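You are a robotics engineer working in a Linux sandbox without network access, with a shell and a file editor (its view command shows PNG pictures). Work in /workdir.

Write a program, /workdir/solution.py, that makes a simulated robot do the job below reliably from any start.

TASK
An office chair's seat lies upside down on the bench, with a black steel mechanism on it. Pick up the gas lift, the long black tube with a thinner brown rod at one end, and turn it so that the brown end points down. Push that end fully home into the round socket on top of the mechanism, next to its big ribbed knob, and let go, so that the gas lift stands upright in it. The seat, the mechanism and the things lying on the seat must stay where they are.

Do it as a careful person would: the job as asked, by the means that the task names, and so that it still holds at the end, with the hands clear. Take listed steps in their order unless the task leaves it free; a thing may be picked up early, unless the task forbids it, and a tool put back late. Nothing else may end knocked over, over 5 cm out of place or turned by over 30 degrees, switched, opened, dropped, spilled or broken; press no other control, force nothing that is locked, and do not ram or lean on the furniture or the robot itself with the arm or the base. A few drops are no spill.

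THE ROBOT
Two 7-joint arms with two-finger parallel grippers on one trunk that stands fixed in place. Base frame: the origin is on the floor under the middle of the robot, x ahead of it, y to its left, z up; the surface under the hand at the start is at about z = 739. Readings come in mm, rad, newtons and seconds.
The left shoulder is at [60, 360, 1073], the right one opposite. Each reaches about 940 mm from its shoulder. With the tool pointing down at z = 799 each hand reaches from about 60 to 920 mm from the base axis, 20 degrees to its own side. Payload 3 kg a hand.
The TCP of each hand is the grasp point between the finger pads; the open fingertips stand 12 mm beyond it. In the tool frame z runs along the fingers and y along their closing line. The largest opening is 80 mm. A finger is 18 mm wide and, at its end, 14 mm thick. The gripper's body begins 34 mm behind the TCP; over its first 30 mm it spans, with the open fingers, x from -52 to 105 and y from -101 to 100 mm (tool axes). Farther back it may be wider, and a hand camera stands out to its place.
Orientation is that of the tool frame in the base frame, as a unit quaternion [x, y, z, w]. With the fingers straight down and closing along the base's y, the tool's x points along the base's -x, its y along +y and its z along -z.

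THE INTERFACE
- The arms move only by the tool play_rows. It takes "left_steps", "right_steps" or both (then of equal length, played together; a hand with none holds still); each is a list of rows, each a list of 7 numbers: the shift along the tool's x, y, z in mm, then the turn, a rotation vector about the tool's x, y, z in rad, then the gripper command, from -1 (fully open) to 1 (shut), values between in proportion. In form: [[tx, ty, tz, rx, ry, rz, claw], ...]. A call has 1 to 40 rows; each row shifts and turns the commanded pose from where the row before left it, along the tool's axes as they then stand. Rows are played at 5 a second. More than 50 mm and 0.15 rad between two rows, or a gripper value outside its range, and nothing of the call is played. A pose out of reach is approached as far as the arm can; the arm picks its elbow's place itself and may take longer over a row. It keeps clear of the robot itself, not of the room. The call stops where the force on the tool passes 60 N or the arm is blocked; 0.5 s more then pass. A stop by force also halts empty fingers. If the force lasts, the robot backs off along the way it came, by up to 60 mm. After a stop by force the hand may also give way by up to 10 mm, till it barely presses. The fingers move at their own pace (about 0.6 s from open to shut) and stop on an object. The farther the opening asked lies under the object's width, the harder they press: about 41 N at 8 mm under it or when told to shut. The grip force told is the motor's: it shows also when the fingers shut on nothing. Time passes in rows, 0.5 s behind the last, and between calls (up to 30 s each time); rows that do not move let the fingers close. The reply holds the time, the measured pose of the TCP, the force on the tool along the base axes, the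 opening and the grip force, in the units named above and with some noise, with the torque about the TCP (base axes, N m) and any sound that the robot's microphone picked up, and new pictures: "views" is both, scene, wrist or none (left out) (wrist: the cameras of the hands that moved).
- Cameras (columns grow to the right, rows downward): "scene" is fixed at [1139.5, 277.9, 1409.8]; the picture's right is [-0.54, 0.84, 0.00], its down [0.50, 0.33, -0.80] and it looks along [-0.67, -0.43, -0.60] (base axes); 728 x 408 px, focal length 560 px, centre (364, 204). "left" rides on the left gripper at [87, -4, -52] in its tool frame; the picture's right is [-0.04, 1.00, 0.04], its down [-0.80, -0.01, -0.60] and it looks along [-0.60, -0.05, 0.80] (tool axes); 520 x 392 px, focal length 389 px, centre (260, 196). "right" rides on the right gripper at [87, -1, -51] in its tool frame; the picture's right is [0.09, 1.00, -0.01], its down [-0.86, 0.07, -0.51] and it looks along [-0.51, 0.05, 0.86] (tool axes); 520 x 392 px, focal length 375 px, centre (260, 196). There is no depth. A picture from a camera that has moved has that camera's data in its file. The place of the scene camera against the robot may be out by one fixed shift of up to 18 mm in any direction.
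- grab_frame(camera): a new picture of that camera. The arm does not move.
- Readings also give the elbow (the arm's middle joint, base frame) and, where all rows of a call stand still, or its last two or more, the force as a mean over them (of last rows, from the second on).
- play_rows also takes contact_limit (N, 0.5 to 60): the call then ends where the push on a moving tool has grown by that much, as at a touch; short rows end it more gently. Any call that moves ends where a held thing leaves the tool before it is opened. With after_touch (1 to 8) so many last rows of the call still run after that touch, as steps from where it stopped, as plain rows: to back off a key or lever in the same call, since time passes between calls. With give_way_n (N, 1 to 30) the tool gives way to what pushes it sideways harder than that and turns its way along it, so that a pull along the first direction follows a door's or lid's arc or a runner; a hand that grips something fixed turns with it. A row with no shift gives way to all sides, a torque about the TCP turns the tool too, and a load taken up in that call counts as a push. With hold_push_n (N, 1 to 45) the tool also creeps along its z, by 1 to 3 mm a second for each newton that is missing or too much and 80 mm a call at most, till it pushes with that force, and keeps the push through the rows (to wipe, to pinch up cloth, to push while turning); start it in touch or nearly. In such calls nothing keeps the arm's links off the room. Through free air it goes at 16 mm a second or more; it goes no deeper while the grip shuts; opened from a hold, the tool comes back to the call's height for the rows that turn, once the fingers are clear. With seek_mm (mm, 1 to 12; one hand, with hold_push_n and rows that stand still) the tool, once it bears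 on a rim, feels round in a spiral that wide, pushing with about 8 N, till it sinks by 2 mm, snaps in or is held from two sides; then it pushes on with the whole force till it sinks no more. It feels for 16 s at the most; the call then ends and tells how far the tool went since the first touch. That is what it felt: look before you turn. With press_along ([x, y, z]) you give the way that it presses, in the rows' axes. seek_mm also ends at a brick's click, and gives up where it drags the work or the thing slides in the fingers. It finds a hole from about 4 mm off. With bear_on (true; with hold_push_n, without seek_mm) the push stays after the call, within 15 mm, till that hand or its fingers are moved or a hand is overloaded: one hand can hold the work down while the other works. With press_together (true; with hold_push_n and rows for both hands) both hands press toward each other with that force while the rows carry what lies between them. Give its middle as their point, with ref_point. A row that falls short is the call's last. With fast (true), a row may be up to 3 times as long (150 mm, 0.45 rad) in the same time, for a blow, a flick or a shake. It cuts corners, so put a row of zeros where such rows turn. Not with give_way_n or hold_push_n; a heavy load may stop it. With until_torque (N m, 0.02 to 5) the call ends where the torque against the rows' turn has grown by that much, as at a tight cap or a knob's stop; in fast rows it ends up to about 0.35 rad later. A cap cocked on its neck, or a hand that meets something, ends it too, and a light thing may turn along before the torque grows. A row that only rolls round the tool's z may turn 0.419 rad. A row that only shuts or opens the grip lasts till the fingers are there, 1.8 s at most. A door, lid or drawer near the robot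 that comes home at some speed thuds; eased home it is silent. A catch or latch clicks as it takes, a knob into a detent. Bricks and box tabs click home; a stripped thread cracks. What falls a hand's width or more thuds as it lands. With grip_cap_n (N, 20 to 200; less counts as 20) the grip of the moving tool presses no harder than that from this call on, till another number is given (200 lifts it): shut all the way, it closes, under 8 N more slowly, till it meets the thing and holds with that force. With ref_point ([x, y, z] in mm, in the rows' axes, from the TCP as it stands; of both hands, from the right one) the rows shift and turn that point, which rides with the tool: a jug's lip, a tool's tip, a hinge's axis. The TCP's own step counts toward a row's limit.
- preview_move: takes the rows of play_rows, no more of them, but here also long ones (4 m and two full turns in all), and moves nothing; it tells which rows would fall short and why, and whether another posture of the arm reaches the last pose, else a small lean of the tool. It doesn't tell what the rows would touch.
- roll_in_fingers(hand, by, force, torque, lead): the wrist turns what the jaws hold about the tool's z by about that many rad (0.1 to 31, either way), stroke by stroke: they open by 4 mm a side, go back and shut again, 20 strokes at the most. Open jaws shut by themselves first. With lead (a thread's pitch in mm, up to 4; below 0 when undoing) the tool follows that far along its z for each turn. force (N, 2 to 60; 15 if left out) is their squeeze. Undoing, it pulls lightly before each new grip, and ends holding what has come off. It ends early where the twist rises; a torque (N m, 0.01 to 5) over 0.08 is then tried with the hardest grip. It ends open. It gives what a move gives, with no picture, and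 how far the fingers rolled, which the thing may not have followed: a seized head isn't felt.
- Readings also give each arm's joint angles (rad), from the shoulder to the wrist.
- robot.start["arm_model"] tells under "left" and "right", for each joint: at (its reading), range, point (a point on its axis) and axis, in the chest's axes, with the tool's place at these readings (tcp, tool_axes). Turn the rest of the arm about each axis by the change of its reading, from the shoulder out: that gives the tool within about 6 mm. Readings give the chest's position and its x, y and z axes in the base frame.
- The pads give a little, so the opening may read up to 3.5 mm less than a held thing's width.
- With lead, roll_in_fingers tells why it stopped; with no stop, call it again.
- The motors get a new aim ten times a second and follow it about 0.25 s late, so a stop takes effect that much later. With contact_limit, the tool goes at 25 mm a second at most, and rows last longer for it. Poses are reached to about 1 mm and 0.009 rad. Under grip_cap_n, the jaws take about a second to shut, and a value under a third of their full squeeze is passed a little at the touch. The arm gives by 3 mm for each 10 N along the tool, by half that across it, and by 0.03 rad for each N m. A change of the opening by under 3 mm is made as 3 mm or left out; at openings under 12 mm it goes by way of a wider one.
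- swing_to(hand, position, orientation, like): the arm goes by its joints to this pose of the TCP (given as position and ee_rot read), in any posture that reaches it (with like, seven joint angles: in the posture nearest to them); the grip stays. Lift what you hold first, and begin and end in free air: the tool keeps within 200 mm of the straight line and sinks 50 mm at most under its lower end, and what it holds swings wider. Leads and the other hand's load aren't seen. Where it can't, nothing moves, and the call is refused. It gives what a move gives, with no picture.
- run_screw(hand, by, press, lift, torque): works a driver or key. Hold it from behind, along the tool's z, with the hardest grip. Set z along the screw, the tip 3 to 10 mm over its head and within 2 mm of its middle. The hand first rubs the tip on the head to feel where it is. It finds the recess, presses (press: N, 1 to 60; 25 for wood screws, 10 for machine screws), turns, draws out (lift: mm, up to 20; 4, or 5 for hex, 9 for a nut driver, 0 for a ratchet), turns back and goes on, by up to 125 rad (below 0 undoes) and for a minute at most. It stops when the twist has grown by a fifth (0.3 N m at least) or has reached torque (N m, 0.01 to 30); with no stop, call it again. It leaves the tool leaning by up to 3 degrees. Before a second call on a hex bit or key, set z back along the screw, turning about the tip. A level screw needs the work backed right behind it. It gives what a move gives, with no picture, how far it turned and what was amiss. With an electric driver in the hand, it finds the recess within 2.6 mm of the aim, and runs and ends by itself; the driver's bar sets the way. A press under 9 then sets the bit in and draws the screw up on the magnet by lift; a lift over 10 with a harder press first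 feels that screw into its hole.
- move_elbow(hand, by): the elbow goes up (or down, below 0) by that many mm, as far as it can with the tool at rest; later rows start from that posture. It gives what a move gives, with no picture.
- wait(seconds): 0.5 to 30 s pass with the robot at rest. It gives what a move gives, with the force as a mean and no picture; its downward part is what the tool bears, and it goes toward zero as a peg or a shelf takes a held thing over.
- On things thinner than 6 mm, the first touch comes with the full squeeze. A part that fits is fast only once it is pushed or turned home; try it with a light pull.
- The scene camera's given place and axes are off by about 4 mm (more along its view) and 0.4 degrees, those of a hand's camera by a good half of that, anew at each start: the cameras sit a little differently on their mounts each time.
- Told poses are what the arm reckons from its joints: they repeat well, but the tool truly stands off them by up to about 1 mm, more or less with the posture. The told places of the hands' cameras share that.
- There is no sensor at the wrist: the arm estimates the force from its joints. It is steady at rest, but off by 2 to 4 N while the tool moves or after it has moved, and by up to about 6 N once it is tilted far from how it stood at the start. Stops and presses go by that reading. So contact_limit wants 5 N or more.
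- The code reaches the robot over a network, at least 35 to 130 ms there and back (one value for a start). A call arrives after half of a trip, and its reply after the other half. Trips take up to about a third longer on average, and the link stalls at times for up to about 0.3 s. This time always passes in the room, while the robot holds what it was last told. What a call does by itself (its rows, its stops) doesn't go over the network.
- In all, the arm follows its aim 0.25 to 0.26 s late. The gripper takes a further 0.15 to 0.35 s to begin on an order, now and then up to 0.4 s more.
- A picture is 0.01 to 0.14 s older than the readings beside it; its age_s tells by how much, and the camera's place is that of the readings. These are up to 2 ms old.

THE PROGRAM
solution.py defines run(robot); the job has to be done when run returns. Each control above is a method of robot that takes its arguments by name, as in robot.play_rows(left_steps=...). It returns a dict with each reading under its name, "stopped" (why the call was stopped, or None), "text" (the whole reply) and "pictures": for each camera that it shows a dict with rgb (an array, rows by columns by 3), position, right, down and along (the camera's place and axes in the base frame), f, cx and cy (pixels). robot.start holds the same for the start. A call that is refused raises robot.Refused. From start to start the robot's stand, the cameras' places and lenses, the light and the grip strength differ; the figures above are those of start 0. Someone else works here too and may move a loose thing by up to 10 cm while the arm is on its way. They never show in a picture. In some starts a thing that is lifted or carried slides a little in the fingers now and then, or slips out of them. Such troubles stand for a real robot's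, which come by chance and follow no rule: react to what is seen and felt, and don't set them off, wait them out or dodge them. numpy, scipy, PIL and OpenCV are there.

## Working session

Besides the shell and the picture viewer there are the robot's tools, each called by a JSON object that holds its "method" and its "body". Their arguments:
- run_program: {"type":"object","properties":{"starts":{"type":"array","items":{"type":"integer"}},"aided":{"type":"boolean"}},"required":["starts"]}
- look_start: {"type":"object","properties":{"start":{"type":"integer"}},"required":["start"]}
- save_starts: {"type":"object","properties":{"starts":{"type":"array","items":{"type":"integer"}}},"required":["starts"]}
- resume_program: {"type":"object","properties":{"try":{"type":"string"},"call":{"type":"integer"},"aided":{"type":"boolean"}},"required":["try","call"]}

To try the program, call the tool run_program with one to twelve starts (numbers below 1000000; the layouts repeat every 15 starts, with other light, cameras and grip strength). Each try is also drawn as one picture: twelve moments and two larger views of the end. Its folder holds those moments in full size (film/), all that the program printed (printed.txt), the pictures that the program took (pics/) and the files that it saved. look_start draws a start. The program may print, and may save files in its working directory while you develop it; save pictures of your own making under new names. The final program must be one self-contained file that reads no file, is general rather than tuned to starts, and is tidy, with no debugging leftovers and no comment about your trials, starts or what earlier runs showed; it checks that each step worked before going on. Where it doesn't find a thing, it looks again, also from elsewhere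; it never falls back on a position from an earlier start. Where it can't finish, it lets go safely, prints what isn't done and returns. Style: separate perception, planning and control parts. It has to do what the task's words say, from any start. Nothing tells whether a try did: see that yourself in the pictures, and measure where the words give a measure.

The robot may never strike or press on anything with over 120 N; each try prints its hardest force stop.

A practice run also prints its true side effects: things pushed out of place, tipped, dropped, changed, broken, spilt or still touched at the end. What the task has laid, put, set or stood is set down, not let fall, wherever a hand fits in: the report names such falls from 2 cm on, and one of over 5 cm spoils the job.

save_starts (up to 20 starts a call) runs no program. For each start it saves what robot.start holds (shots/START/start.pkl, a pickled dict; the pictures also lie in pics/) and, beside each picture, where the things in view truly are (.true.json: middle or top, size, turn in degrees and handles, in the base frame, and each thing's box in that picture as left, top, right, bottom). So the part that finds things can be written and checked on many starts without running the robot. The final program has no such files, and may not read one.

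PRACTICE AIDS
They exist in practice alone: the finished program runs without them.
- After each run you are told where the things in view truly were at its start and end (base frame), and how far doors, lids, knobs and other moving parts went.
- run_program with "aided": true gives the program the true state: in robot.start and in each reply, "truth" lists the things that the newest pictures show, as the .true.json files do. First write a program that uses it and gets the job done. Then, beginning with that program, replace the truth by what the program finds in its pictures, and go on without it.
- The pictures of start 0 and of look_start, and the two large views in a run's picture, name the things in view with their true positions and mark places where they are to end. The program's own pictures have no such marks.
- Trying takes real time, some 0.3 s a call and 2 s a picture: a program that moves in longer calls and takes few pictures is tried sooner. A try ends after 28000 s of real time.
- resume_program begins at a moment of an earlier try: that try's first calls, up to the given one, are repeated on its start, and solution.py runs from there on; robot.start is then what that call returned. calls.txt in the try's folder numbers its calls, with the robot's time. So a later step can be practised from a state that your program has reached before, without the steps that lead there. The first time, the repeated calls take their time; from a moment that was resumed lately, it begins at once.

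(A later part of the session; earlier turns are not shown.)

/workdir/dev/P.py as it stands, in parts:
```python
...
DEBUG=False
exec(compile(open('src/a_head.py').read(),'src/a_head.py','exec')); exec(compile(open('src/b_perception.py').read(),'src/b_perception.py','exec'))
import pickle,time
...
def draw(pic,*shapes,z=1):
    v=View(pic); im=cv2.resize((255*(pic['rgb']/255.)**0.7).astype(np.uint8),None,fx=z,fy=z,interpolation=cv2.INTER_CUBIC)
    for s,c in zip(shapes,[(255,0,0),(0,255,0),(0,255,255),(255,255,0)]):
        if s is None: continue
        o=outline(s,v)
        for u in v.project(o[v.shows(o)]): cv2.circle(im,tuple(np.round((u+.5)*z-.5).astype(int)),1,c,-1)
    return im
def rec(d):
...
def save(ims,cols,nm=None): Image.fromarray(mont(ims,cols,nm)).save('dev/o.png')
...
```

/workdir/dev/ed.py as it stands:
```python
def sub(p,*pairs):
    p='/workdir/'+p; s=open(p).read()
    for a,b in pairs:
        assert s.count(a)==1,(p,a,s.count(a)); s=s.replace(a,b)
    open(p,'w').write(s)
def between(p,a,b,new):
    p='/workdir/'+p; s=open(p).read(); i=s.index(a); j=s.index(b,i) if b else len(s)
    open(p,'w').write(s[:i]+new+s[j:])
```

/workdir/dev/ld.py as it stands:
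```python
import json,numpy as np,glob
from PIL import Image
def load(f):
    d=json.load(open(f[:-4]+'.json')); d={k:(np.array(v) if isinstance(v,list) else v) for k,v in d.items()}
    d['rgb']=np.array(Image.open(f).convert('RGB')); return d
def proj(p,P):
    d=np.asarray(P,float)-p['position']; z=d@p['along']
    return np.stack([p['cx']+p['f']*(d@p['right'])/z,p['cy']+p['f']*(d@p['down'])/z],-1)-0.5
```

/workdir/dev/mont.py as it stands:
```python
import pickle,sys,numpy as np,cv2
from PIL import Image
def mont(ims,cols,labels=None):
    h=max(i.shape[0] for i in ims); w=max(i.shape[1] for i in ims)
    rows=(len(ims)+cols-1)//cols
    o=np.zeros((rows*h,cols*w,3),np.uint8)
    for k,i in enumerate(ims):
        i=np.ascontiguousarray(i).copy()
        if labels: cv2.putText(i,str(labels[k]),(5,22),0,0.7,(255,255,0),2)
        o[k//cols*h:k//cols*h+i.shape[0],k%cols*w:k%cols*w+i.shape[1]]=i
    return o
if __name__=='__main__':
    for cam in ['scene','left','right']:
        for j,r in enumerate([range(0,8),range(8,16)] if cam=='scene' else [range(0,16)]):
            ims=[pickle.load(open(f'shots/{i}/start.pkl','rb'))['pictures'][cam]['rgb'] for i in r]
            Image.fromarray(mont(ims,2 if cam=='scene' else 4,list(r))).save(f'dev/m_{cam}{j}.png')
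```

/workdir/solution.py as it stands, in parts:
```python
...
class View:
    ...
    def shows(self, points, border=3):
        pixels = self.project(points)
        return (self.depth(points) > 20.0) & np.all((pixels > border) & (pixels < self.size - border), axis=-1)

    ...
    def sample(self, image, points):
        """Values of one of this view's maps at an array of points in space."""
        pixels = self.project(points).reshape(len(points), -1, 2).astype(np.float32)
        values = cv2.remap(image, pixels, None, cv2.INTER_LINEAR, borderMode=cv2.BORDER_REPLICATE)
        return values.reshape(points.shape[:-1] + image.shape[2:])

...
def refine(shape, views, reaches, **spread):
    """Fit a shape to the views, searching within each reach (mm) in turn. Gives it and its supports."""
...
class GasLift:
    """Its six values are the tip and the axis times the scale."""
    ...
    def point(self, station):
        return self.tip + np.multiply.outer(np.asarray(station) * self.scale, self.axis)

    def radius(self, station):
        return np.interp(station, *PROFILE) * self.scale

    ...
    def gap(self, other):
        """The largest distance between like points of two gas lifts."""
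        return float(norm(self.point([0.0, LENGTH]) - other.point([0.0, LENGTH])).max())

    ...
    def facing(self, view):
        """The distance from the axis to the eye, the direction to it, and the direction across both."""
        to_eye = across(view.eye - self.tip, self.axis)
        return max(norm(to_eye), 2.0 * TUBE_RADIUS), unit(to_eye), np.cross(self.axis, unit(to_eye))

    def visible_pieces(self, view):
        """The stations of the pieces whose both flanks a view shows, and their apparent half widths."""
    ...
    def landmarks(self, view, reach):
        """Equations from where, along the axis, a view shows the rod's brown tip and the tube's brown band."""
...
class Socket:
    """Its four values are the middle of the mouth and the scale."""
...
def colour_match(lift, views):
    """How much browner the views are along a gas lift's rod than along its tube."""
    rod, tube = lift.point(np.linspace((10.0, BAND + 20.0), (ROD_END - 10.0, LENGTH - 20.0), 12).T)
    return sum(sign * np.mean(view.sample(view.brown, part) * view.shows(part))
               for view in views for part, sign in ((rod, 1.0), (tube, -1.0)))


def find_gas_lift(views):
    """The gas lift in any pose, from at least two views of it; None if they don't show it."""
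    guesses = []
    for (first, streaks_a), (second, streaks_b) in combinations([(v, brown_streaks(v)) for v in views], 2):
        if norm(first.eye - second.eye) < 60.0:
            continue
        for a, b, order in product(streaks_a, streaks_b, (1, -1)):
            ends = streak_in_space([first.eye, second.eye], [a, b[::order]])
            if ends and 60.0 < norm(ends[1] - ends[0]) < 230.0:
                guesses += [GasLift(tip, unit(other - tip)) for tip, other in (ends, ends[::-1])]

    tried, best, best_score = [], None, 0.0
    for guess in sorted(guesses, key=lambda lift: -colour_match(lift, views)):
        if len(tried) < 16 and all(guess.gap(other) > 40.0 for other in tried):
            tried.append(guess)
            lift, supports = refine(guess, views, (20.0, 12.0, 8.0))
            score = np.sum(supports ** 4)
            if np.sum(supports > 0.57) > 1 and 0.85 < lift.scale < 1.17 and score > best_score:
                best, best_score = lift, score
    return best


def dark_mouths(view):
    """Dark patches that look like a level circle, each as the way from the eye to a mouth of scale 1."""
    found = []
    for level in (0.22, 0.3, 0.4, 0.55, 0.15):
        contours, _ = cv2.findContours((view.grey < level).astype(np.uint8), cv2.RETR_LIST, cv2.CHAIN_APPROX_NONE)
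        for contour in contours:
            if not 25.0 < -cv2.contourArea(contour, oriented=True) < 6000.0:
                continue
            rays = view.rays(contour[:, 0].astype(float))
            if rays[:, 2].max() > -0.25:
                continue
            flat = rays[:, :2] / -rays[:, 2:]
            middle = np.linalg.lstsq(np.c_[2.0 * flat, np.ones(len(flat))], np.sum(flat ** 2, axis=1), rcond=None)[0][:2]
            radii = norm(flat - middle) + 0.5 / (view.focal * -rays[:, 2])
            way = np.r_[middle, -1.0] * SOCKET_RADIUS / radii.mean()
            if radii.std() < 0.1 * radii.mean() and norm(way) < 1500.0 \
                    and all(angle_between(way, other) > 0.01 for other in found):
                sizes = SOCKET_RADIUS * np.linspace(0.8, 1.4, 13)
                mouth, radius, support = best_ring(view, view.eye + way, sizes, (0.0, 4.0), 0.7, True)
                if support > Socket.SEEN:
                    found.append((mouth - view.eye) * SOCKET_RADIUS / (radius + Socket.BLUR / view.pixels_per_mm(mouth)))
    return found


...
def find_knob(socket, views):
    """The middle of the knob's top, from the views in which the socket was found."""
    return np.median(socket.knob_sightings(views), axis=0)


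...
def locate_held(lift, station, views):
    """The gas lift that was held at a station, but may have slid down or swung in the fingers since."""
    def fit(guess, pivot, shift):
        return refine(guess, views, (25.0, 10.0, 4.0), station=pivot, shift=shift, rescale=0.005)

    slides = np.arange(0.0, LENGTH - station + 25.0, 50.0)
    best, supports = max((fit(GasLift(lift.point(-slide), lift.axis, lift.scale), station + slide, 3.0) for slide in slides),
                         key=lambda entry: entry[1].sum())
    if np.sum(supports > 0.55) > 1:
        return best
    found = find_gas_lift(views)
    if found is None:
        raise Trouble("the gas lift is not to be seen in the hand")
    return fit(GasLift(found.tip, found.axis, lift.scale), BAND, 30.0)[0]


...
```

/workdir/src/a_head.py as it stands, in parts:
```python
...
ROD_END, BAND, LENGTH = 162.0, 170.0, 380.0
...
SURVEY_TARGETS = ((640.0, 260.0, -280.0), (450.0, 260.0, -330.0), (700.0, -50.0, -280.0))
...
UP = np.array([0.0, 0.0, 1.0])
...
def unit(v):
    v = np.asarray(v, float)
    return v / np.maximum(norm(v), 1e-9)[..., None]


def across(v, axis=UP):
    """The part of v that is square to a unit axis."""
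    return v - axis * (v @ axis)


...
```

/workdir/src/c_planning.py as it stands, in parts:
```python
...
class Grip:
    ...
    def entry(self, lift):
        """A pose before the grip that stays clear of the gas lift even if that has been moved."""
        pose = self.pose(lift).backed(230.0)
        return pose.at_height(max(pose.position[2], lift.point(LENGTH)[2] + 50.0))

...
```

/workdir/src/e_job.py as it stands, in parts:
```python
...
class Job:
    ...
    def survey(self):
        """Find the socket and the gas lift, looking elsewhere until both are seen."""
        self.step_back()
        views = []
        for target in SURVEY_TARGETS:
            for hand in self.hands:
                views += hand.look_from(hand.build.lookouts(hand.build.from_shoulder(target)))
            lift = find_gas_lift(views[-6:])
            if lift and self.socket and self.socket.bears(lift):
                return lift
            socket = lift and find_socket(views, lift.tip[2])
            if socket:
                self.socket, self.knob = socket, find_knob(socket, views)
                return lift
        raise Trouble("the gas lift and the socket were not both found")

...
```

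{"method": "run_program", "body": {"starts": [117,118,104,110], "aided": true}}

```text
start 117: the program ran to its end; ended at 553 s after 635 calls; force stops 0; side effects: none; picture: runs/035_start117/film.png
truly, at the start (base frame, mm): tilt housing middle [697.0, 194.0, 836.0], turned to -0.0 degrees (shut 0.0, open 10.0); tilt tension knob middle [650.0, 191.0, 892.0], turned to 0.0 degrees (shut 0.0, open 720.0); machine screw middle [602.0, 135.0, 815.0], turned -86.0 degrees; machine screw middle [685.0, 282.0, 809.0], turned 83.0 degrees; chair tilt mechanism middle [717.0, 196.0, 825.0], turned -86.0 degrees; seat height lever middle [752.0, -21.0, 851.0], turned to -0.0 degrees (shut 0.0, open 9.0); gas lift middle [698.0, -157.0, 751.0], turned -86.0 degrees; gas lift outer tube middle [508.0, -169.0, 751.0], slid to -0.0 (shut 0.0, open 105.0); long cross-head screwdriver middle [595.0, 74.0, 817.0], turned -10.0 degrees; chair seat middle [712.0, 195.0, 771.0], turned -86.0 degrees
truly, at the end (base frame, mm): tilt housing middle [698.0, 183.0, 836.0], turned to -0.0 degrees (shut 0.0, open 10.0)
truly, parts that move: tilt housing turns from 0 (shut) to 10 (open) degrees: -0 at the start, -0 to -0 on the way, -0 at the end; tilt tension knob turns from 0 (shut) to 720 (open) degrees: 0 at the start, 0 to 0 on the way, 0 at the end; seat height lever turns from 0 (shut) to 9 (open) degrees: -0 at the start, -0 to 2.3 on the way, -0 at the end; gas lift outer tube slides from 0 (shut) to 105 (open) mm: -0 at the start, -0 to -0 on the way, -0 at the end; castor wheel turns from 0 (shut) to 360 (open) degrees: 0 at the start, 0 to 0 on the way, 0 at the end; castor wheel turns from 0 (shut) to 360 (open) degrees: 0 at the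 start, 0 to 0 on the way, 0 at the end
Setback: the gas lift slipped out of the fingers.
Setback: the gas lift is no longer where it was seen.
Setback: no hand reaches the gas lift.
Setback: the gas lift is no longer where it was seen.
Setback: no hand reaches the gas lift.
Setback: no hand reaches the gas lift.
Setback: no hand reaches the gas lift.
Setback: the gas lift is no longer where it was seen.
Setback: no hand reaches the gas lift.
Setback: the gas lift is no longer where it was seen.
Setback: the gas lift is no longer where it was seen.
Setback: the gas lift is no longer where it was seen.
Not done: the gas lift is not home in the socket.

start 118: the program ran to its end; ended at 540 s after 575 calls; force stops 0; side effects: screw tray was pushed out of place; screw was pushed out of place; picture: runs/035_start118/film.png
truly, at the start (base frame, mm): tilt housing middle [733.0, 73.0, 836.0], turned to -0.0 degrees (shut 0.0, open 10.0); tilt tension knob middle [687.0, 76.0, 891.0], turned to 0.0 degrees (shut 0.0, open 720.0); machine screw middle [732.0, 161.0, 809.0], turned 76.0 degrees; machine screw middle [631.0, 26.0, 814.0], turned -94.0 degrees; chair tilt mechanism middle [753.0, 72.0, 824.0], turned -94.0 degrees; long cross-head screwdriver middle [617.0, -33.0, 816.0], turned -18.0 degrees; gas lift outer tube middle [502.0, -261.0, 752.0], slid to -0.0 (shut 0.0, open 104.0); chair seat middle [747.0, 71.0, 771.0], turned -94.0 degrees; seat height lever middle [761.0, -146.0, 851.0], turned to -0.0 degrees (shut 0.0, open 9.0); gas lift middle [690.0, -273.0, 752.0], turned -94.0 degrees
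truly, at the end (base frame, mm): tilt housing middle [737.0, 53.0, 836.0], turned to -0.0 degrees (shut 0.0, open 10.0)
truly, parts that move: tilt housing turns from 0 (shut) to 10 (open) degrees: -0 at the start, -0 to -0 on the way, -0 at the end; tilt tension knob turns from 0 (shut) to 720 (open) degrees: 0 at the start, 0 to 0 on the way, 0 at the end; gas lift outer tube slides from 0 (shut) to 104 (open) mm: -0 at the start, -0 to -0 on the way, -0 at the end; seat height lever turns from 0 (shut) to 9 (open) degrees: -0 at the start, -0 to -0 on the way, -0 at the end; castor wheel turns from 0 (shut) to 360 (open) degrees: 0 at the start, 0 to 0 on the way, 0 at the end; castor wheel turns from 0 (shut) to 360 (open) degrees: 0 at the start, 0 to 0 on the way, 0 at the end; castor wheel turns from 0 (shut) to 360 (open) degrees: 0 at the start, 0 to 0 on the way, 0 at the end
Setback: the gas lift slipped out of the fingers.
Setback: the gas lift is no longer where it was seen.
Setback: no hand reaches the gas lift.
Setback: no hand reaches the gas lift.
Setback: no hand reaches the gas lift.
Setback: no hand reaches the gas lift.
Setback: no hand reaches the gas lift.
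Setback: no hand reaches the gas lift.
Setback: no hand reaches the gas lift.
Setback: the gas lift is no longer where it was seen.
Setback: the gas lift is no longer where it was seen.
Setback: the gas lift is no longer where it was seen.
Not done: the gas lift is not home in the socket.

start 104: the program ran to its end; ended at 399 s after 456 calls; force stops 0; side effects: gas lift tipped; gas lift on the floor; picture: runs/035_start104/film.png
truly, at the start (base frame, mm): tilt housing middle [712.0, 88.0, 857.0], turned to -0.0 degrees (shut 0.0, open 10.0); gas lift outer tube middle [760.0, -277.0, 1034.0], slid to -0.0 (shut 0.0, open 107.0); tilt tension knob middle [665.0, 90.0, 914.0], turned to 0.0 degrees (shut 0.0, open 720.0); machine screw middle [711.0, 178.0, 829.0], turned 76.0 degrees; machine screw middle [609.0, 39.0, 835.0], turned -93.0 degrees; seat height lever middle [742.0, -136.0, 872.0], turned to -0.0 degrees (shut 0.0, open 9.0); gas lift middle [760.0, -277.0, 840.0], turned -88.0 degrees; chair tilt mechanism middle [733.0, 87.0, 845.0], turned -93.0 degrees; long cross-head screwdriver middle [595.0, -21.0, 837.0], turned -18.0 degrees; chair seat middle [728.0, 86.0, 790.0], turned -93.0 degrees
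truly, at the end (base frame, mm): tilt housing middle [721.0, 71.0, 857.0], turned to -0.0 degrees (shut 0.0, open 10.0)
truly, parts that move: tilt housing turns from 0 (shut) to 10 (open) degrees: -0 at the start, -0 to -0 on the way, -0 at the end; gas lift outer tube slides from 0 (shut) to 107 (open) mm: -0 at the start, -0 to -0 on the way, -0 at the end; tilt tension knob turns from 0 (shut) to 720 (open) degrees: 0 at the start, 0 to 0 on the way, 0 at the end; seat height lever turns from 0 (shut) to 9 (open) degrees: -0 at the start, -0 to -0 on the way, -0 at the end; castor wheel turns from 0 (shut) to 360 (open) degrees: 0 at the start, 0 to 0 on the way, 0 at the end; castor wheel turns from 0 (shut) to 360 (open) degrees: 0 at the start, 0 to 0 on the way, 0 at the end; castor wheel turns from 0 (shut) to 360 (open) degrees: 0 at the start, 0 to 0 on the way, 0 at the end
Setback: the gas lift slipped out of the fingers.
Setback: the gas lift and the socket were not both found.
Setback: the gas lift is no longer where it was seen.
Setback: the gas lift is no longer where it was seen.
Setback: the gas lift is no longer where it was seen.
Setback: the gas lift is no longer where it was seen.
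Setback: the gas lift is no longer where it was seen.
Setback: the gas lift is no longer where it was seen.
Setback: the gas lift is no longer where it was seen.
Setback: the gas lift is no longer where it was seen.
Setback: the gas lift is no longer where it was seen.
Setback: the gas lift is no longer where it was seen.
Not done: the gas lift is not home in the socket.

start 110: the program ran to its end; ended at 442 s after 463 calls; force stops 0; side effects: gas lift tipped; screw was pushed out of place; screw tray was pushed out of place; screw was pushed out of place; picture: runs/035_start110/film.png
truly, at the start (base frame, mm): tilt housing middle [692.0, 95.0, 868.0], turned to -0.0 degrees (shut 0.0, open 10.0); gas lift outer tube middle [731.0, -269.0, 1045.0], slid to -0.0 (shut 0.0, open 107.0); tilt tension knob middle [645.0, 101.0, 925.0], turned to 0.0 degrees (shut 0.0, open 720.0); machine screw middle [586.0, 53.0, 846.0], turned -97.0 degrees; machine screw middle [697.0, 185.0, 840.0], turned 73.0 degrees; gas lift middle [731.0, -269.0, 851.0], turned -92.0 degrees; seat height lever middle [708.0, -130.0, 884.0], turned to -0.0 degrees (shut 0.0, open 9.0); chair tilt mechanism middle [713.0, 93.0, 856.0], turned -97.0 degrees; long cross-head screwdriver middle [568.0, -6.0, 849.0], turned -21.0 degrees; chair seat middle [707.0, 93.0, 801.0], turned -97.0 degrees; sponge middle [636.0, -516.0, 772.0]; kitchen roll middle [401.0, -639.0, 878.0], turned -10.0 degrees
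truly, at the end (base frame, mm): tilt housing middle [690.0, 89.0, 868.0], turned to -0.0 degrees (shut 0.0, open 10.0)
truly, parts that move: tilt housing turns from 0 (shut) to 10 (open) degrees: -0 at the start, -0 to -0 on the way, -0 at the end; gas lift outer tube slides from 0 (shut) to 107 (open) mm: -0 at the start, -0 to -0 on the way, -0 at the end; tilt tension knob turns from 0 (shut) to 720 (open) degrees: 0 at the start, 0 to 0 on the way, 0 at the end; seat height lever turns from 0 (shut) to 9 (open) degrees: -0 at the start, -0 to 1.6 on the way, -0 at the end; castor wheel turns from 0 (shut) to 360 (open) degrees: 0 at the start, 0 to 0 on the way, 0 at the end; castor wheel turns from 0 (shut) to 360 (open) degrees: 0 at the start, 0 to 0 on the way, 0 at the end; castor wheel turns from 0 (shut) to 360 (open) degrees: 0 at the start, 0 to 0 on the way, 0 at the end
Setback: the gas lift slipped out of the fingers.
Setback: the gas lift is no longer where it was seen.
Setback: the gas lift is no longer where it was seen.
Setback: the gas lift is no longer where it was seen.
Setback: the gas lift is no longer where it was seen.
Setback: the gas lift is no longer where it was seen.
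Setback: the gas lift is no longer where it was seen.
Setback: the gas lift is no longer where it was seen.
Setback: the gas lift is no longer where it was seen.
Setback: the gas lift is no longer where it was seen.
Setback: the gas lift is no longer where it was seen.
Setback: the gas lift is no longer where it was seen.
Not done: the gas lift is not home in the socket.
```

```bash
cd /workdir && for s in 117 118 104 110; do echo == $s; dev/T 035_start$s 'find_gas|thud|stopped|follow.*None' 120 | head -9; done; python - <<'EOF'
import sys; sys.path.insert(0,'dev')
from P import *
ims=[]
for s in [117,118,110]:
    R=rec(f'runs/035_start{s}'); f=[r for r in R if r[0]=='find_gas_lift'][1]; ims.append(draw(f[1][0][1].pic,f[2]))
for s in [117,118,110]:
    R=rec(f'runs/035_start{s}'); f=[r for r in R if r[0]=='follow_gas_lift' and r[2] is None][0]; ims.append(draw(f[1][2].pic,f[1][0]))
save(ims,3)
EOF
```

```text
== 117
 >> find lift [ 789.44 -151.46 755.87] ax [-57.2 -3.46 -0.14] k 1.056 err tip [-2.87 -0.42 4.87] s260 [-4.43 0.2 4.21] k
49 carry<carry r C [ 773.6 -78.7 1134.6] F [ 2.6 -1.7 -1.7] w 56.2 thud STOP 8
 >> find lift [ 947.7 -252.9 755.46] ax [-42.96 -37.56 5.2 ] k 0.980 err tip [166.63 15.34 -28.23] s260 [ -47.39 -415.33
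 >> follow None
 >> find None
 >> find lift [ 796.32 -374.56 788.27] ax [42.49 38.29 -3.41] k 1.095 err tip [-43.87 -8.74 37.27] s260 [-28.56 -8.58 20
 >> find lift [ 942.2 -254.24 761.14] ax [-40.72 -40.32 0.23] k 0.976 err tip [102. 111.59 10.14] s260 [-274.23 -257.15 
 >> follow None
 >> find None
== 118
 >> find lift [ 783.37 -274.5 752.36] ax [-57.2 3.32 -1. ] k 1.043 err tip [0.06 4.46 0.36] s260 [-0.99 2.94 -4.37] k 1.
49 carry<carry r C [ 781. -203.4 1127.1] F [ 2.9 3.8 -2.7] w 56.0 thud STOP 8
50 carry<carry r [ 780.4 -203.4 1167.2] F [ 2.8 2.9 -3.3] w 0.0 thud 
 >> find lift [ 997.78 -431.35 748.75] ax [-44.95 -35.53 0.74] k 0.994 err tip [255.38 -33.31 -81.74] s260 [ -53.11 -442
 >> follow None
 >> find lift [ 868.24 -536.45 751. ] ax [43.34 37.47 0.89] k 1.045 err tip [-1.98 3.45 0. ] s260 [-3.8 8.14 4.23] k 1.0
 >> find lift [ 867.48 -536.28 751.7 ] ax [43.54 37.25 0.49] k 1.049 err tip [-2.73 3.63 0.7 ] s260 [-2.98 7.81 3.03] k 
 >> find lift [ 867.41 -536.19 751.64] ax [43.35 37.47 0.76] k 1.046 err tip [-2.8 3.72 0.64] s260 [-4.51 8.43 4.23] k 1
 >> find lift [ 867.29 -538.59 751.84] ax [43.65 37.12 -0.12] k 1.056 err tip [-2.92 1.32 0.84] s260 [-1.06 6.17 0.25] k
== 104
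 >> find lift [ 758.02 -268.96 752.55] ax [ 0.2 -0.41 57.3 ] k 1.035 err tip [-1.98 8.04 8.55] s260 [-1.02 6.11 0.27] k 
49 carry<carry r C [ 761.3 -206.2 1282.7] F [0.4 0. 0.1] w 0.0 thud STOP 9
52 clear_empty_hands l [ 430.2 359.6 1253. ] F [-1.9 -1.2 -0.7] w 80.2 thud, thud 
 >> find None
 >> find None
 >> find None
 >> find lift [ 738.32 -495.47 749.18] ax [-46.61 -11.06 31.44] k 0.961 err tip [ -23.68 -162.16 -375.56] s260 [-226.98 
 >> follow None
 >> find lift [ 733.88 -487.89 758.21] ax [-46.44 -11.63 31.49] k 0.975 err tip [ -28.12 -154.57 -366.54] s260 [-233.6 -
== 110
 >> find lift [ 729.99 -270.46 761.83] ax [ 1.26 0.19 57.29] k 1.027 err tip [-1.01 -1.46 6.83] s260 [ 4.86 -0.59 -3.65]
49 carry<carry r C [ 733.4 -197.5 1289.5] F [-0.4 -1.4 -3.3] w 57.0 thud STOP 8
 >> find lift [ 957.1 -494.61 780.62] ax [-45.36 -33.16 11.21] k 1.000 err tip [256.96 -95.36 -81.41] s260 [ -0.49 -518.
 >> follow None
 >> find lift [ 953.77 -492.25 784.37] ax [-42.53 -37.94 5.87] k 1.003 err tip [101. 115.85 3.37] s260 [-272.41 -268.06 
 >> follow None
 >> find lift [ 962.21 -497.61 775.18] ax [-47.26 -28.54 15.34] k 0.995 err tip [109.44 110.49 -5.82] s260 [-283.73 -229
 >> follow None
 >> find lift [ 919.03 -461.84 823.44] ax [-21.41 -51.5 -13.14] k 1.005 err tip [ 66.26 146.25 42.44] s260 [-211.11 -299
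```

View /workdir/dev/o.png

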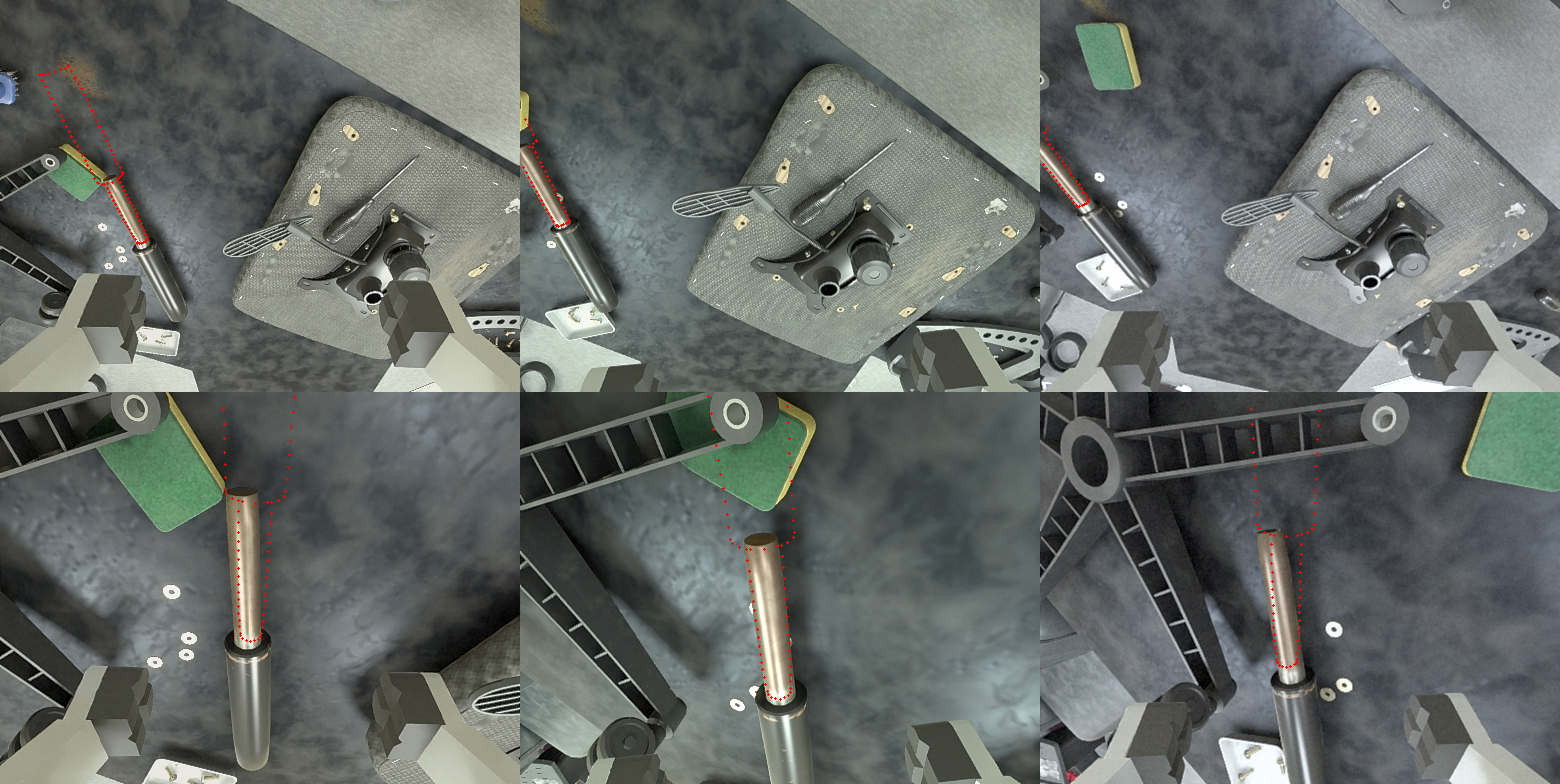

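```bash
cd /workdir && cat > dev/g5.py <<'EOF'
import sys; sys.path.insert(0,'dev')
from P import *
import P
for a in sys.argv[1:]:
    d,k=a.split(':'); R=[r for r in rec('runs/'+d) if r[0]=='find_gas_lift']; views=R[int(k)][1][0]
    fits=[]; r0=P.refine
    def spy(*a,**k):
        r=r0(*a,**k); fits.append((a[0],)+r); return r
    P.refine=spy; best=find_gas_lift(views); P.refine=r0
    print('==',a,len(fits), best and (best.tip.round(),(best.axis*57).round()))
    for i in sorted(range(len(fits)),key=lambda i:-np.sum(fits[i][2]**4))[:4]:
        g,l,s=fits[i]; print(i,g.tip.round(),'->',l.tip.round(),(l.axis*57).round(),'%.2f'%l.scale,s,[len(l.landmarks(v,15.)) for v in views])
EOF
python dev/g5.py 035_start117:1 035_start118:1 035_start110:1 035_start110:4 035_start104:4
```

```text
== 035_start117:1 16 (array([ 948., -253.,  755.]), array([-43., -37.,   5.]))
0 [ 917. -277.  751.] -> [ 948. -253.  755.] [-43. -37.   5.] 0.98 [0.56 0.67 0.63 0.41 0.5  0.37] [1, 1, 1, 1, 1, 1]
1 [ 915. -276.  752.] -> [ 935. -235.  777.] [-33. -46.  -6.] 0.98 [0.57 0.44 0.41 0.4  0.49 0.44] [1, 1, 1, 1, 1, 1]
2 [ 915. -245.  778.] -> [ 934. -227.  782.] [-32. -46.  -8.] 0.97 [0.55 0.4  0.43 0.31 0.51 0.49] [1, 1, 1, 1, 1, 1]
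6 [ 820. -446.  732.] -> [ 812. -412.  748.] [28. 49. 10.] 0.96 [0.53 0.47 0.44 0.49 0.   0.5 ] [0, 0, 0, 1, 0, 1]
== 035_start118:1 16 (array([ 998., -431.,  749.]), array([-45., -35.,   1.]))
0 [1006. -423.  743.] -> [ 998. -431.  749.] [-45. -35.   1.] 0.99 [0.76 0.82 0.78 0.53 0.   0.44] [1, 1, 1, 1, 1, 1]
3 [ 860. -507.  778.] -> [ 867. -538.  750.] [43. 37.  1.] 1.06 [0.74 0.74 0.7  0.52 0.   0.64] [1, 1, 1, 1, 1, 2]
1 [ 994. -424.  752.] -> [1012. -425.  745.] [-47. -31.   5.] 1.00 [0.7  0.75 0.76 0.57 0.   0.31] [1, 1, 0, 1, 1, 1]
4 [ 874. -535.  749.] -> [ 867. -536.  752.] [43. 37.  1.] 1.05 [0.72 0.71 0.67 0.51 0.   0.64] [1, 1, 1, 1, 1, 2]
== 035_start110:1 16 (array([ 957., -495.,  781.]), array([-45., -33.,  11.]))
1 [ 956. -491.  783.] -> [ 957. -495.  781.] [-45. -33.  11.] 1.00 [0.81 0.76 0.77 0.   0.24 0.  ] [1, 1, 1, 0, 0, 1]
2 [ 959. -496.  779.] -> [ 956. -493.  782.] [-41. -39.   5.] 1.00 [0.8  0.78 0.76 0.   0.   0.02] [1, 1, 1, 0, 0, 1]
0 [ 843. -566.  813.] -> [ 841. -596.  801.] [40. 40. -4.] 1.03 [0.77 0.75 0.56 0.46 0.   0.  ] [1, 1, 1, 0, 1, 1]
6 [ 657. -469.  756.] -> [ 656. -457.  776.] [-50. -27.   5.] 0.94 [0.6  0.41 0.41 0.   0.   0.59] [1, 1, 1, 0, 1, 1]
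== 035_start110:4 16 (array([ 919., -462.,  823.]), array([-21., -51., -13.]))
3 [ 933. -466.  806.] -> [ 919. -462.  823.] [-21. -51. -13.] 1.00 [0.78 0.82 0.73 0.   0.   0.  ] [1, 1, 1, 0, 0, 0]
1 [ 968. -497.  772.] -> [ 959. -494.  780.] [-43. -37.   7.] 0.99 [0.76 0.74 0.72 0.   0.   0.08] [1, 1, 1, 0, 0, 1]
4 [ 874. -583.  788.] -> [ 855. -604.  788.] [36. 44.  0.] 1.02 [0.75 0.76 0.63 0.47 0.   0.  ] [1, 1, 1, 0, 1, 1]
2 [ 850. -589.  798.] -> [ 850. -599.  793.] [37. 43. -0.] 1.01 [0.74 0.71 0.69 0.46 0.05 0.  ] [1, 1, 1, 0, 1, 1]
== 035_start104:4 16 (array([ 738., -495.,  749.]), array([-46., -11.,  31.]))
15 [ 760. -506.  709.] -> [ 738. -495.  749.] [-46. -11.  31.] 0.96 [0.65 0.48 0.5  0.   0.67 0.04] [1, 1, 1, 0, 1, 1]
14 [ 719. -473.  786.] -> [ 740. -481.  766.] [-36. -42. -15.] 1.00 [0.61 0.37 0.47 0.   0.49 0.4 ] [1, 1, 1, 0, 1, 1]
6 [ 679. -571.  735.] -> [ 674. -566.  743.] [26. 47. 18.] 0.88 [0.41 0.34 0.33 0.61 0.53 0.36] [0, 1, 0, 0, 0, 1]
9 [ 672. -569.  745.] -> [ 664. -548.  764.] [38. 42.  6.] 0.93 [0.41 0.39 0.36 0.48 0.52 0.46] [0, 1, 0, 0, 0, 1]
```

```bash
cd /workdir && cat > dev/g6.py <<'EOF'
import sys,os; sys.path.insert(0,'dev')
from P import *
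import P
cv2.setNumThreads(1)
from multiprocessing import Pool
def even(l,v):
    pts=l.point(np.linspace(BAND+20,330,24))[:,None]+np.outer(np.linspace(-1,1,15)*l.radius(250),l.facing(v)[2])
    if not v.shows(pts).all(): return 0.
    p=v.sample(v.shades,pts)[...,0]; p=p-p.mean(axis=1,keepdims=True)
    return p.mean(axis=0).var()/(p.var()+1e-9)
def one(a):
    d,k=a
    try: R=[r for r in rec(d) if r[0]=='find_gas_lift' and len(r[1][0])==6]; views=R[k][1][0]
    except Exception: return ''
    fits=[]; r0=P.refine
    def spy(*a,**k):
        r=r0(*a,**k); fits.append(r); return r
    P.refine=spy; best=find_gas_lift(views); P.refine=r0
    b=max(fits,key=lambda f:np.sum(f[1]**4))[0]
    fits.append(refine(GasLift(b.point(ROD_END),-b.axis),views,(20.,12.,8.)))
    E=[np.sort([even(l,v)*(x>.5) for v,x in zip(views,s)])[::-1] for l,s in fits]
    i=int(np.argmax([e.sum() for e in E])); L=fits[i][0]
    bad=[E[j] for j in range(len(fits)) if fits[j][0].gap(L)>120]
    return f'{d[5:]}:{k} {i} {L.tip.round()} {E[i][:4]} | {max(bad,key=lambda e:e[1])[:3]}'
if __name__=='__main__':
    A=[('runs/035_start'+s,k) for s,k in [('117',1),('118',1),('110',1),('110',4),('104',4),('104',5)]]+[('runs/034_start101',k) for k in (2,3,4,5,7)]+[('runs/033_start100',1),('runs/034_start112',1),('runs/030_start13',1)]
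    A+=[(d,0) for d in sorted(glob.glob('runs/032_*')+glob.glob('runs/033_start10[89]')+glob.glob('runs/027_*'))]
    with Pool(2) as p:
        for o in p.imap(one,A):
            if o: print(o)
EOF
python dev/g6.py
```

```text
035_start117:1 16 [ 806. -372.  775.] [0.97 0.96 0.96 0.95] | [0.24 0.19 0.13]
035_start118:1 16 [ 867. -536.  752.] [0.98 0.97 0.97 0.97] | [0. 0. 0.]
035_start110:1 16 [ 842. -597.  800.] [0.98 0.94 0.94 0.  ] | [0. 0. 0.]
035_start110:4 4 [ 855. -604.  788.] [0.98 0.96 0.93 0.  ] | [0. 0. 0.]
035_start104:4 6 [ 674. -566.  743.] [0.24 0.   0.   0.  ] | [0. 0. 0.]
035_start104:5 0 [ 666. -559.  754.] [0.16 0.   0.   0.  ] | [0. 0. 0.]
034_start101:2 5 [805.  32. 684.] [0.81 0.36 0.32 0.  ] | [0.55 0.42 0.  ]
034_start101:3 11 [803.  30. 686.] [0.94 0.23 0.23 0.  ] | [0.49 0.32 0.  ]
034_start101:4 2 [662.   9. 675.] [0.17 0.13 0.   0.  ] | [0. 0. 0.]
034_start101:5 4 [815.  17. 674.] [0.91 0.87 0.86 0.8 ] | [0.7  0.44 0.  ]
034_start101:7 1 [838. 154. 722.] [0.94 0.88 0.83 0.81] | [0.8  0.54 0.51]
033_start100:1 5 [ 770. -149.  713.] [0.97 0.97 0.95 0.95] | [0. 0. 0.]
034_start112:1 1 [810.  34. 946.] [0.39 0.2  0.18 0.18] | [0.45 0.26 0.24]
030_start13:1 1 [ 818. -205.  697.] [0.95 0.94 0.91 0.91] | [0.76 0.56 0.51]
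027_start0:0 2 [ 771. -288.  919.] [0.76 0.72 0.5  0.38] | [0.91 0.78 0.  ]
027_start1:0 1 [815. -98. 700.] [0.95 0.92 0.91 0.91] | [0.71 0.59 0.28]
027_start10:0 4 [ 877. -173.  660.] [0.97 0.97 0.97 0.96] | [0.79 0.71 0.44]
027_start11:0 2 [ 785. -107.  742.] [0.91 0.7  0.61 0.59] | [0.57 0.56 0.46]
027_start12:0 2 [ 790. -148.  757.] [0.94 0.94 0.93 0.92] | [0.73 0.73 0.36]
027_start13:0 3 [ 821. -240.  696.] [0.96 0.95 0.9  0.9 ] | [0.96 0.92 0.  ]
027_start14:0 3 [ 754. -275.  922.] [0.79 0.78 0.59 0.19] | [0.62 0.42 0.29]
027_start8:0 16 [ 764. -296.  921.] [0.68 0.51 0.31 0.3 ] | [0.96 0.85 0.  ]
027_start9:0 1 [ 723. -221.  756.] [0.94 0.88 0.87 0.  ] | [0.7  0.66 0.5 ]
032_start100:0 1 [ 877. -182.  659.] [0.97 0.96 0.95 0.93] | [0.76 0.67 0.44]
032_start101:0 3 [827. -29. 673.] [0.96 0.94 0.94 0.92] | [0.83 0.61 0.31]
032_start102:0 2 [ 795. -152.  751.] [0.95 0.94 0.93 0.92] | [0.83 0.65 0.4 ]
032_start103:0 2 [ 616. -269.  745.] [0.81 0.56 0.24 0.22] | [0.94 0.89 0.  ]
032_start104:0 1 [ 761. -270.  917.] [0.77 0.72 0.52 0.26] | [0.89 0.81 0.  ]
032_start105:0 1 [ 771. -284.  921.] [0.77 0.74 0.46 0.42] | [0.64 0.6  0.  ]
032_start106:0 2 [816. -98. 698.] [0.95 0.93 0.92 0.92] | [0.66 0.53 0.26]
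032_start107:0 3 [ 818. -167.  683.] [0.96 0.95 0.95 0.94] | [0.74 0.68 0.48]
033_start108:0 16 [ 762. -260.  917.] [0.76 0.66 0.52 0.35] | [0.93 0.87 0.  ]
033_start109:0 2 [ 861. -165.  924.] [0.77 0.73 0.51 0.51] | [0.9  0.85 0.  ]
```

```bash
cd /workdir && python - <<'EOF'
import sys; sys.path.insert(0,'dev')
from ed import *
sub('src/b_perception.py',('''def find_gas_lift(views):
    """The gas lift in any pose, from at least two views of it; None if they don't show it."""
    guesses = []
''','''def gas_lift_guesses(views):
    """Gas lifts along the brown streaks that two views agree on, the likeliest and no two alike."""
    guesses = []
'''))
between('src/b_perception.py','    tried, best, best_score = [], None, 0.0','def dark_mouths(view):','''    distinct = []
    for guess in sorted(guesses, key=lambda lift: -colour_match(lift, views)):
        if len(distinct) < 16 and all(guess.gap(other) > 40.0 for other in distinct):
            distinct.append(guess)
    return distinct


def find_gas_lift(views, least_support):
    """The gas lift in any pose, if at least two views show it that well; else None."""
    def fit(guess):
        lift, supports = refine(guess, views, (20.0, 12.0, 8.0))
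        plausible = np.sum(supports > least_support) > 1 and 0.85 < lift.scale < 1.17
        return lift, plausible * supports ** 4 @ [len(lift.visible_pieces(view)[0]) for view in views]

    best, score = max(map(fit, gas_lift_guesses(views)), key=lambda entry: entry[1], default=(None, 0.0))
    if not score:
        return None
    end_for_end, other_score = fit(GasLift(best.point(ROD_END), -best.axis))
    return end_for_end if other_score > score else best


''')
sub('src/b_perception.py',('found = find_gas_lift(views)','found = find_gas_lift(views, 0.57)'))
sub('src/e_job.py',('for target in SURVEY_TARGETS:','for target, least_support in zip(SURVEY_TARGETS, (0.7, 0.7, 0.57)):'),('find_gas_lift(views[-6:])','find_gas_lift(views, least_support)'))
EOF
cat > dev/g7.py <<'EOF'
import sys,os; sys.path.insert(0,'dev')
from P import *
cv2.setNumThreads(1)
from multiprocessing import Pool
def one(a):
    d,k=a
    try: R=[r for r in rec(d) if r[0]=='find_gas_lift' and len(r[1][0])>=6]; views=sum((R[i][1][0] for i in np.atleast_1d(k)),[]); old=R[np.atleast_1d(k)[-1]][2]
    except Exception: return ''
    t=time.time(); L=find_gas_lift(views,.7 if len(views)<18 else .57)
    if L and old and L.gap(old)<25: return f'ok({L.gap(old):.0f})'
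    return f'\n{d[5:]}:{k} {L and (L.tip.round(),(L.axis*57).round())} old {old and old.tip.round()} {time.time()-t:.0f}s\n'
if __name__=='__main__':
    A=[('runs/035_start'+s,k) for s,k in [('117',1),('118',1),('110',1),('110',4),('104',4),('104',5),('104',[1,2,3])]]+[('runs/034_start101',k) for k in (2,[2,3],[2,3,4],5,7)]+[('runs/033_start100',1),('runs/034_start112',1),('runs/030_start13',1)]
    A+=[(d,0) for d in sorted(glob.glob('runs/032_*')+glob.glob('runs/033_start10[89]')+glob.glob('runs/027_*'))]
    with Pool(2) as p:
        for o in p.imap(one,A): print(o,end=' ')
EOF
python dev/g7.py | grep -v '^ *$'; python - <<'EOF'
import sys; sys.path.insert(0,'dev')
from P import *
ims=[]
R=rec('runs/034_start118'); views=R[0][1][0]; L=R[0][2]; S=R[1][2]; S=Socket(S.mouth,1.04); k=S.scale
far=-unit(across(find_knob(S,views)-S.mouth)); side=np.cross(UP,-far)
for v,dz in((views[1],-28),(views[1],-78)):
    a,b=np.meshgrid(np.arange(-280,280,.8),np.arange(-100,400,.8))
    pts=S.mouth+k*(a[...,None]*far+b[...,None]*side+dz*UP)
    im=(255*(v.sample(np.asarray(v.pic['rgb']),pts)/255.)**.7).astype(np.uint8)
    for x in range(-250,280,50):
        for y in range(-50,400,50):
            cv2.circle(im,(int((x+280)/.8),int((y+100)/.8)),2,(255,255,0) if x==0 or y==0 else (255,0,0),-1)
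    ims.append(im)
Image.fromarray(np.hstack(ims)).save('dev/o.png')
EOF
```

```text
035_start117:1 None old [ 948. -253.  755.] 3s
035_start118:1 (array([ 867., -538.,  750.]), array([43., 37.,  1.])) old [ 998. -431.  749.] 2s
035_start110:1 (array([ 841., -596.,  801.]), array([40., 40., -4.])) old [ 957. -495.  781.] 2s
035_start110:4 (array([ 855., -604.,  788.]), array([36., 44.,  0.])) old [ 919. -462.  823.] 2s
035_start104:4 None old [ 738. -495.  749.] 2s
035_start104:5 None old [ 734. -488.  758.] 2s
035_start104:[1, 2, 3] (array([ 736., -487.,  759.]), array([-44., -36.,   4.])) old None 5s
034_start101:2 None old None 3s
034_start101:[2, 3] None old None 6s
 ok(12) ok(0) ok(0) ok(0) ok(0) ok(0) ok(1) ok(0) ok(0) ok(0) ok(0) ok(0) ok(1) ok(1) ok(3) ok(0) ok(0) ok(0) ok(1) ok(1) ok(0) ok(5) 
032_start107:0 (array([ 819., -168.,  681.]), array([-57.,   4.,   1.])) old [ 699. -481.  635.] 3s
 ok(0) ok(0) 
```

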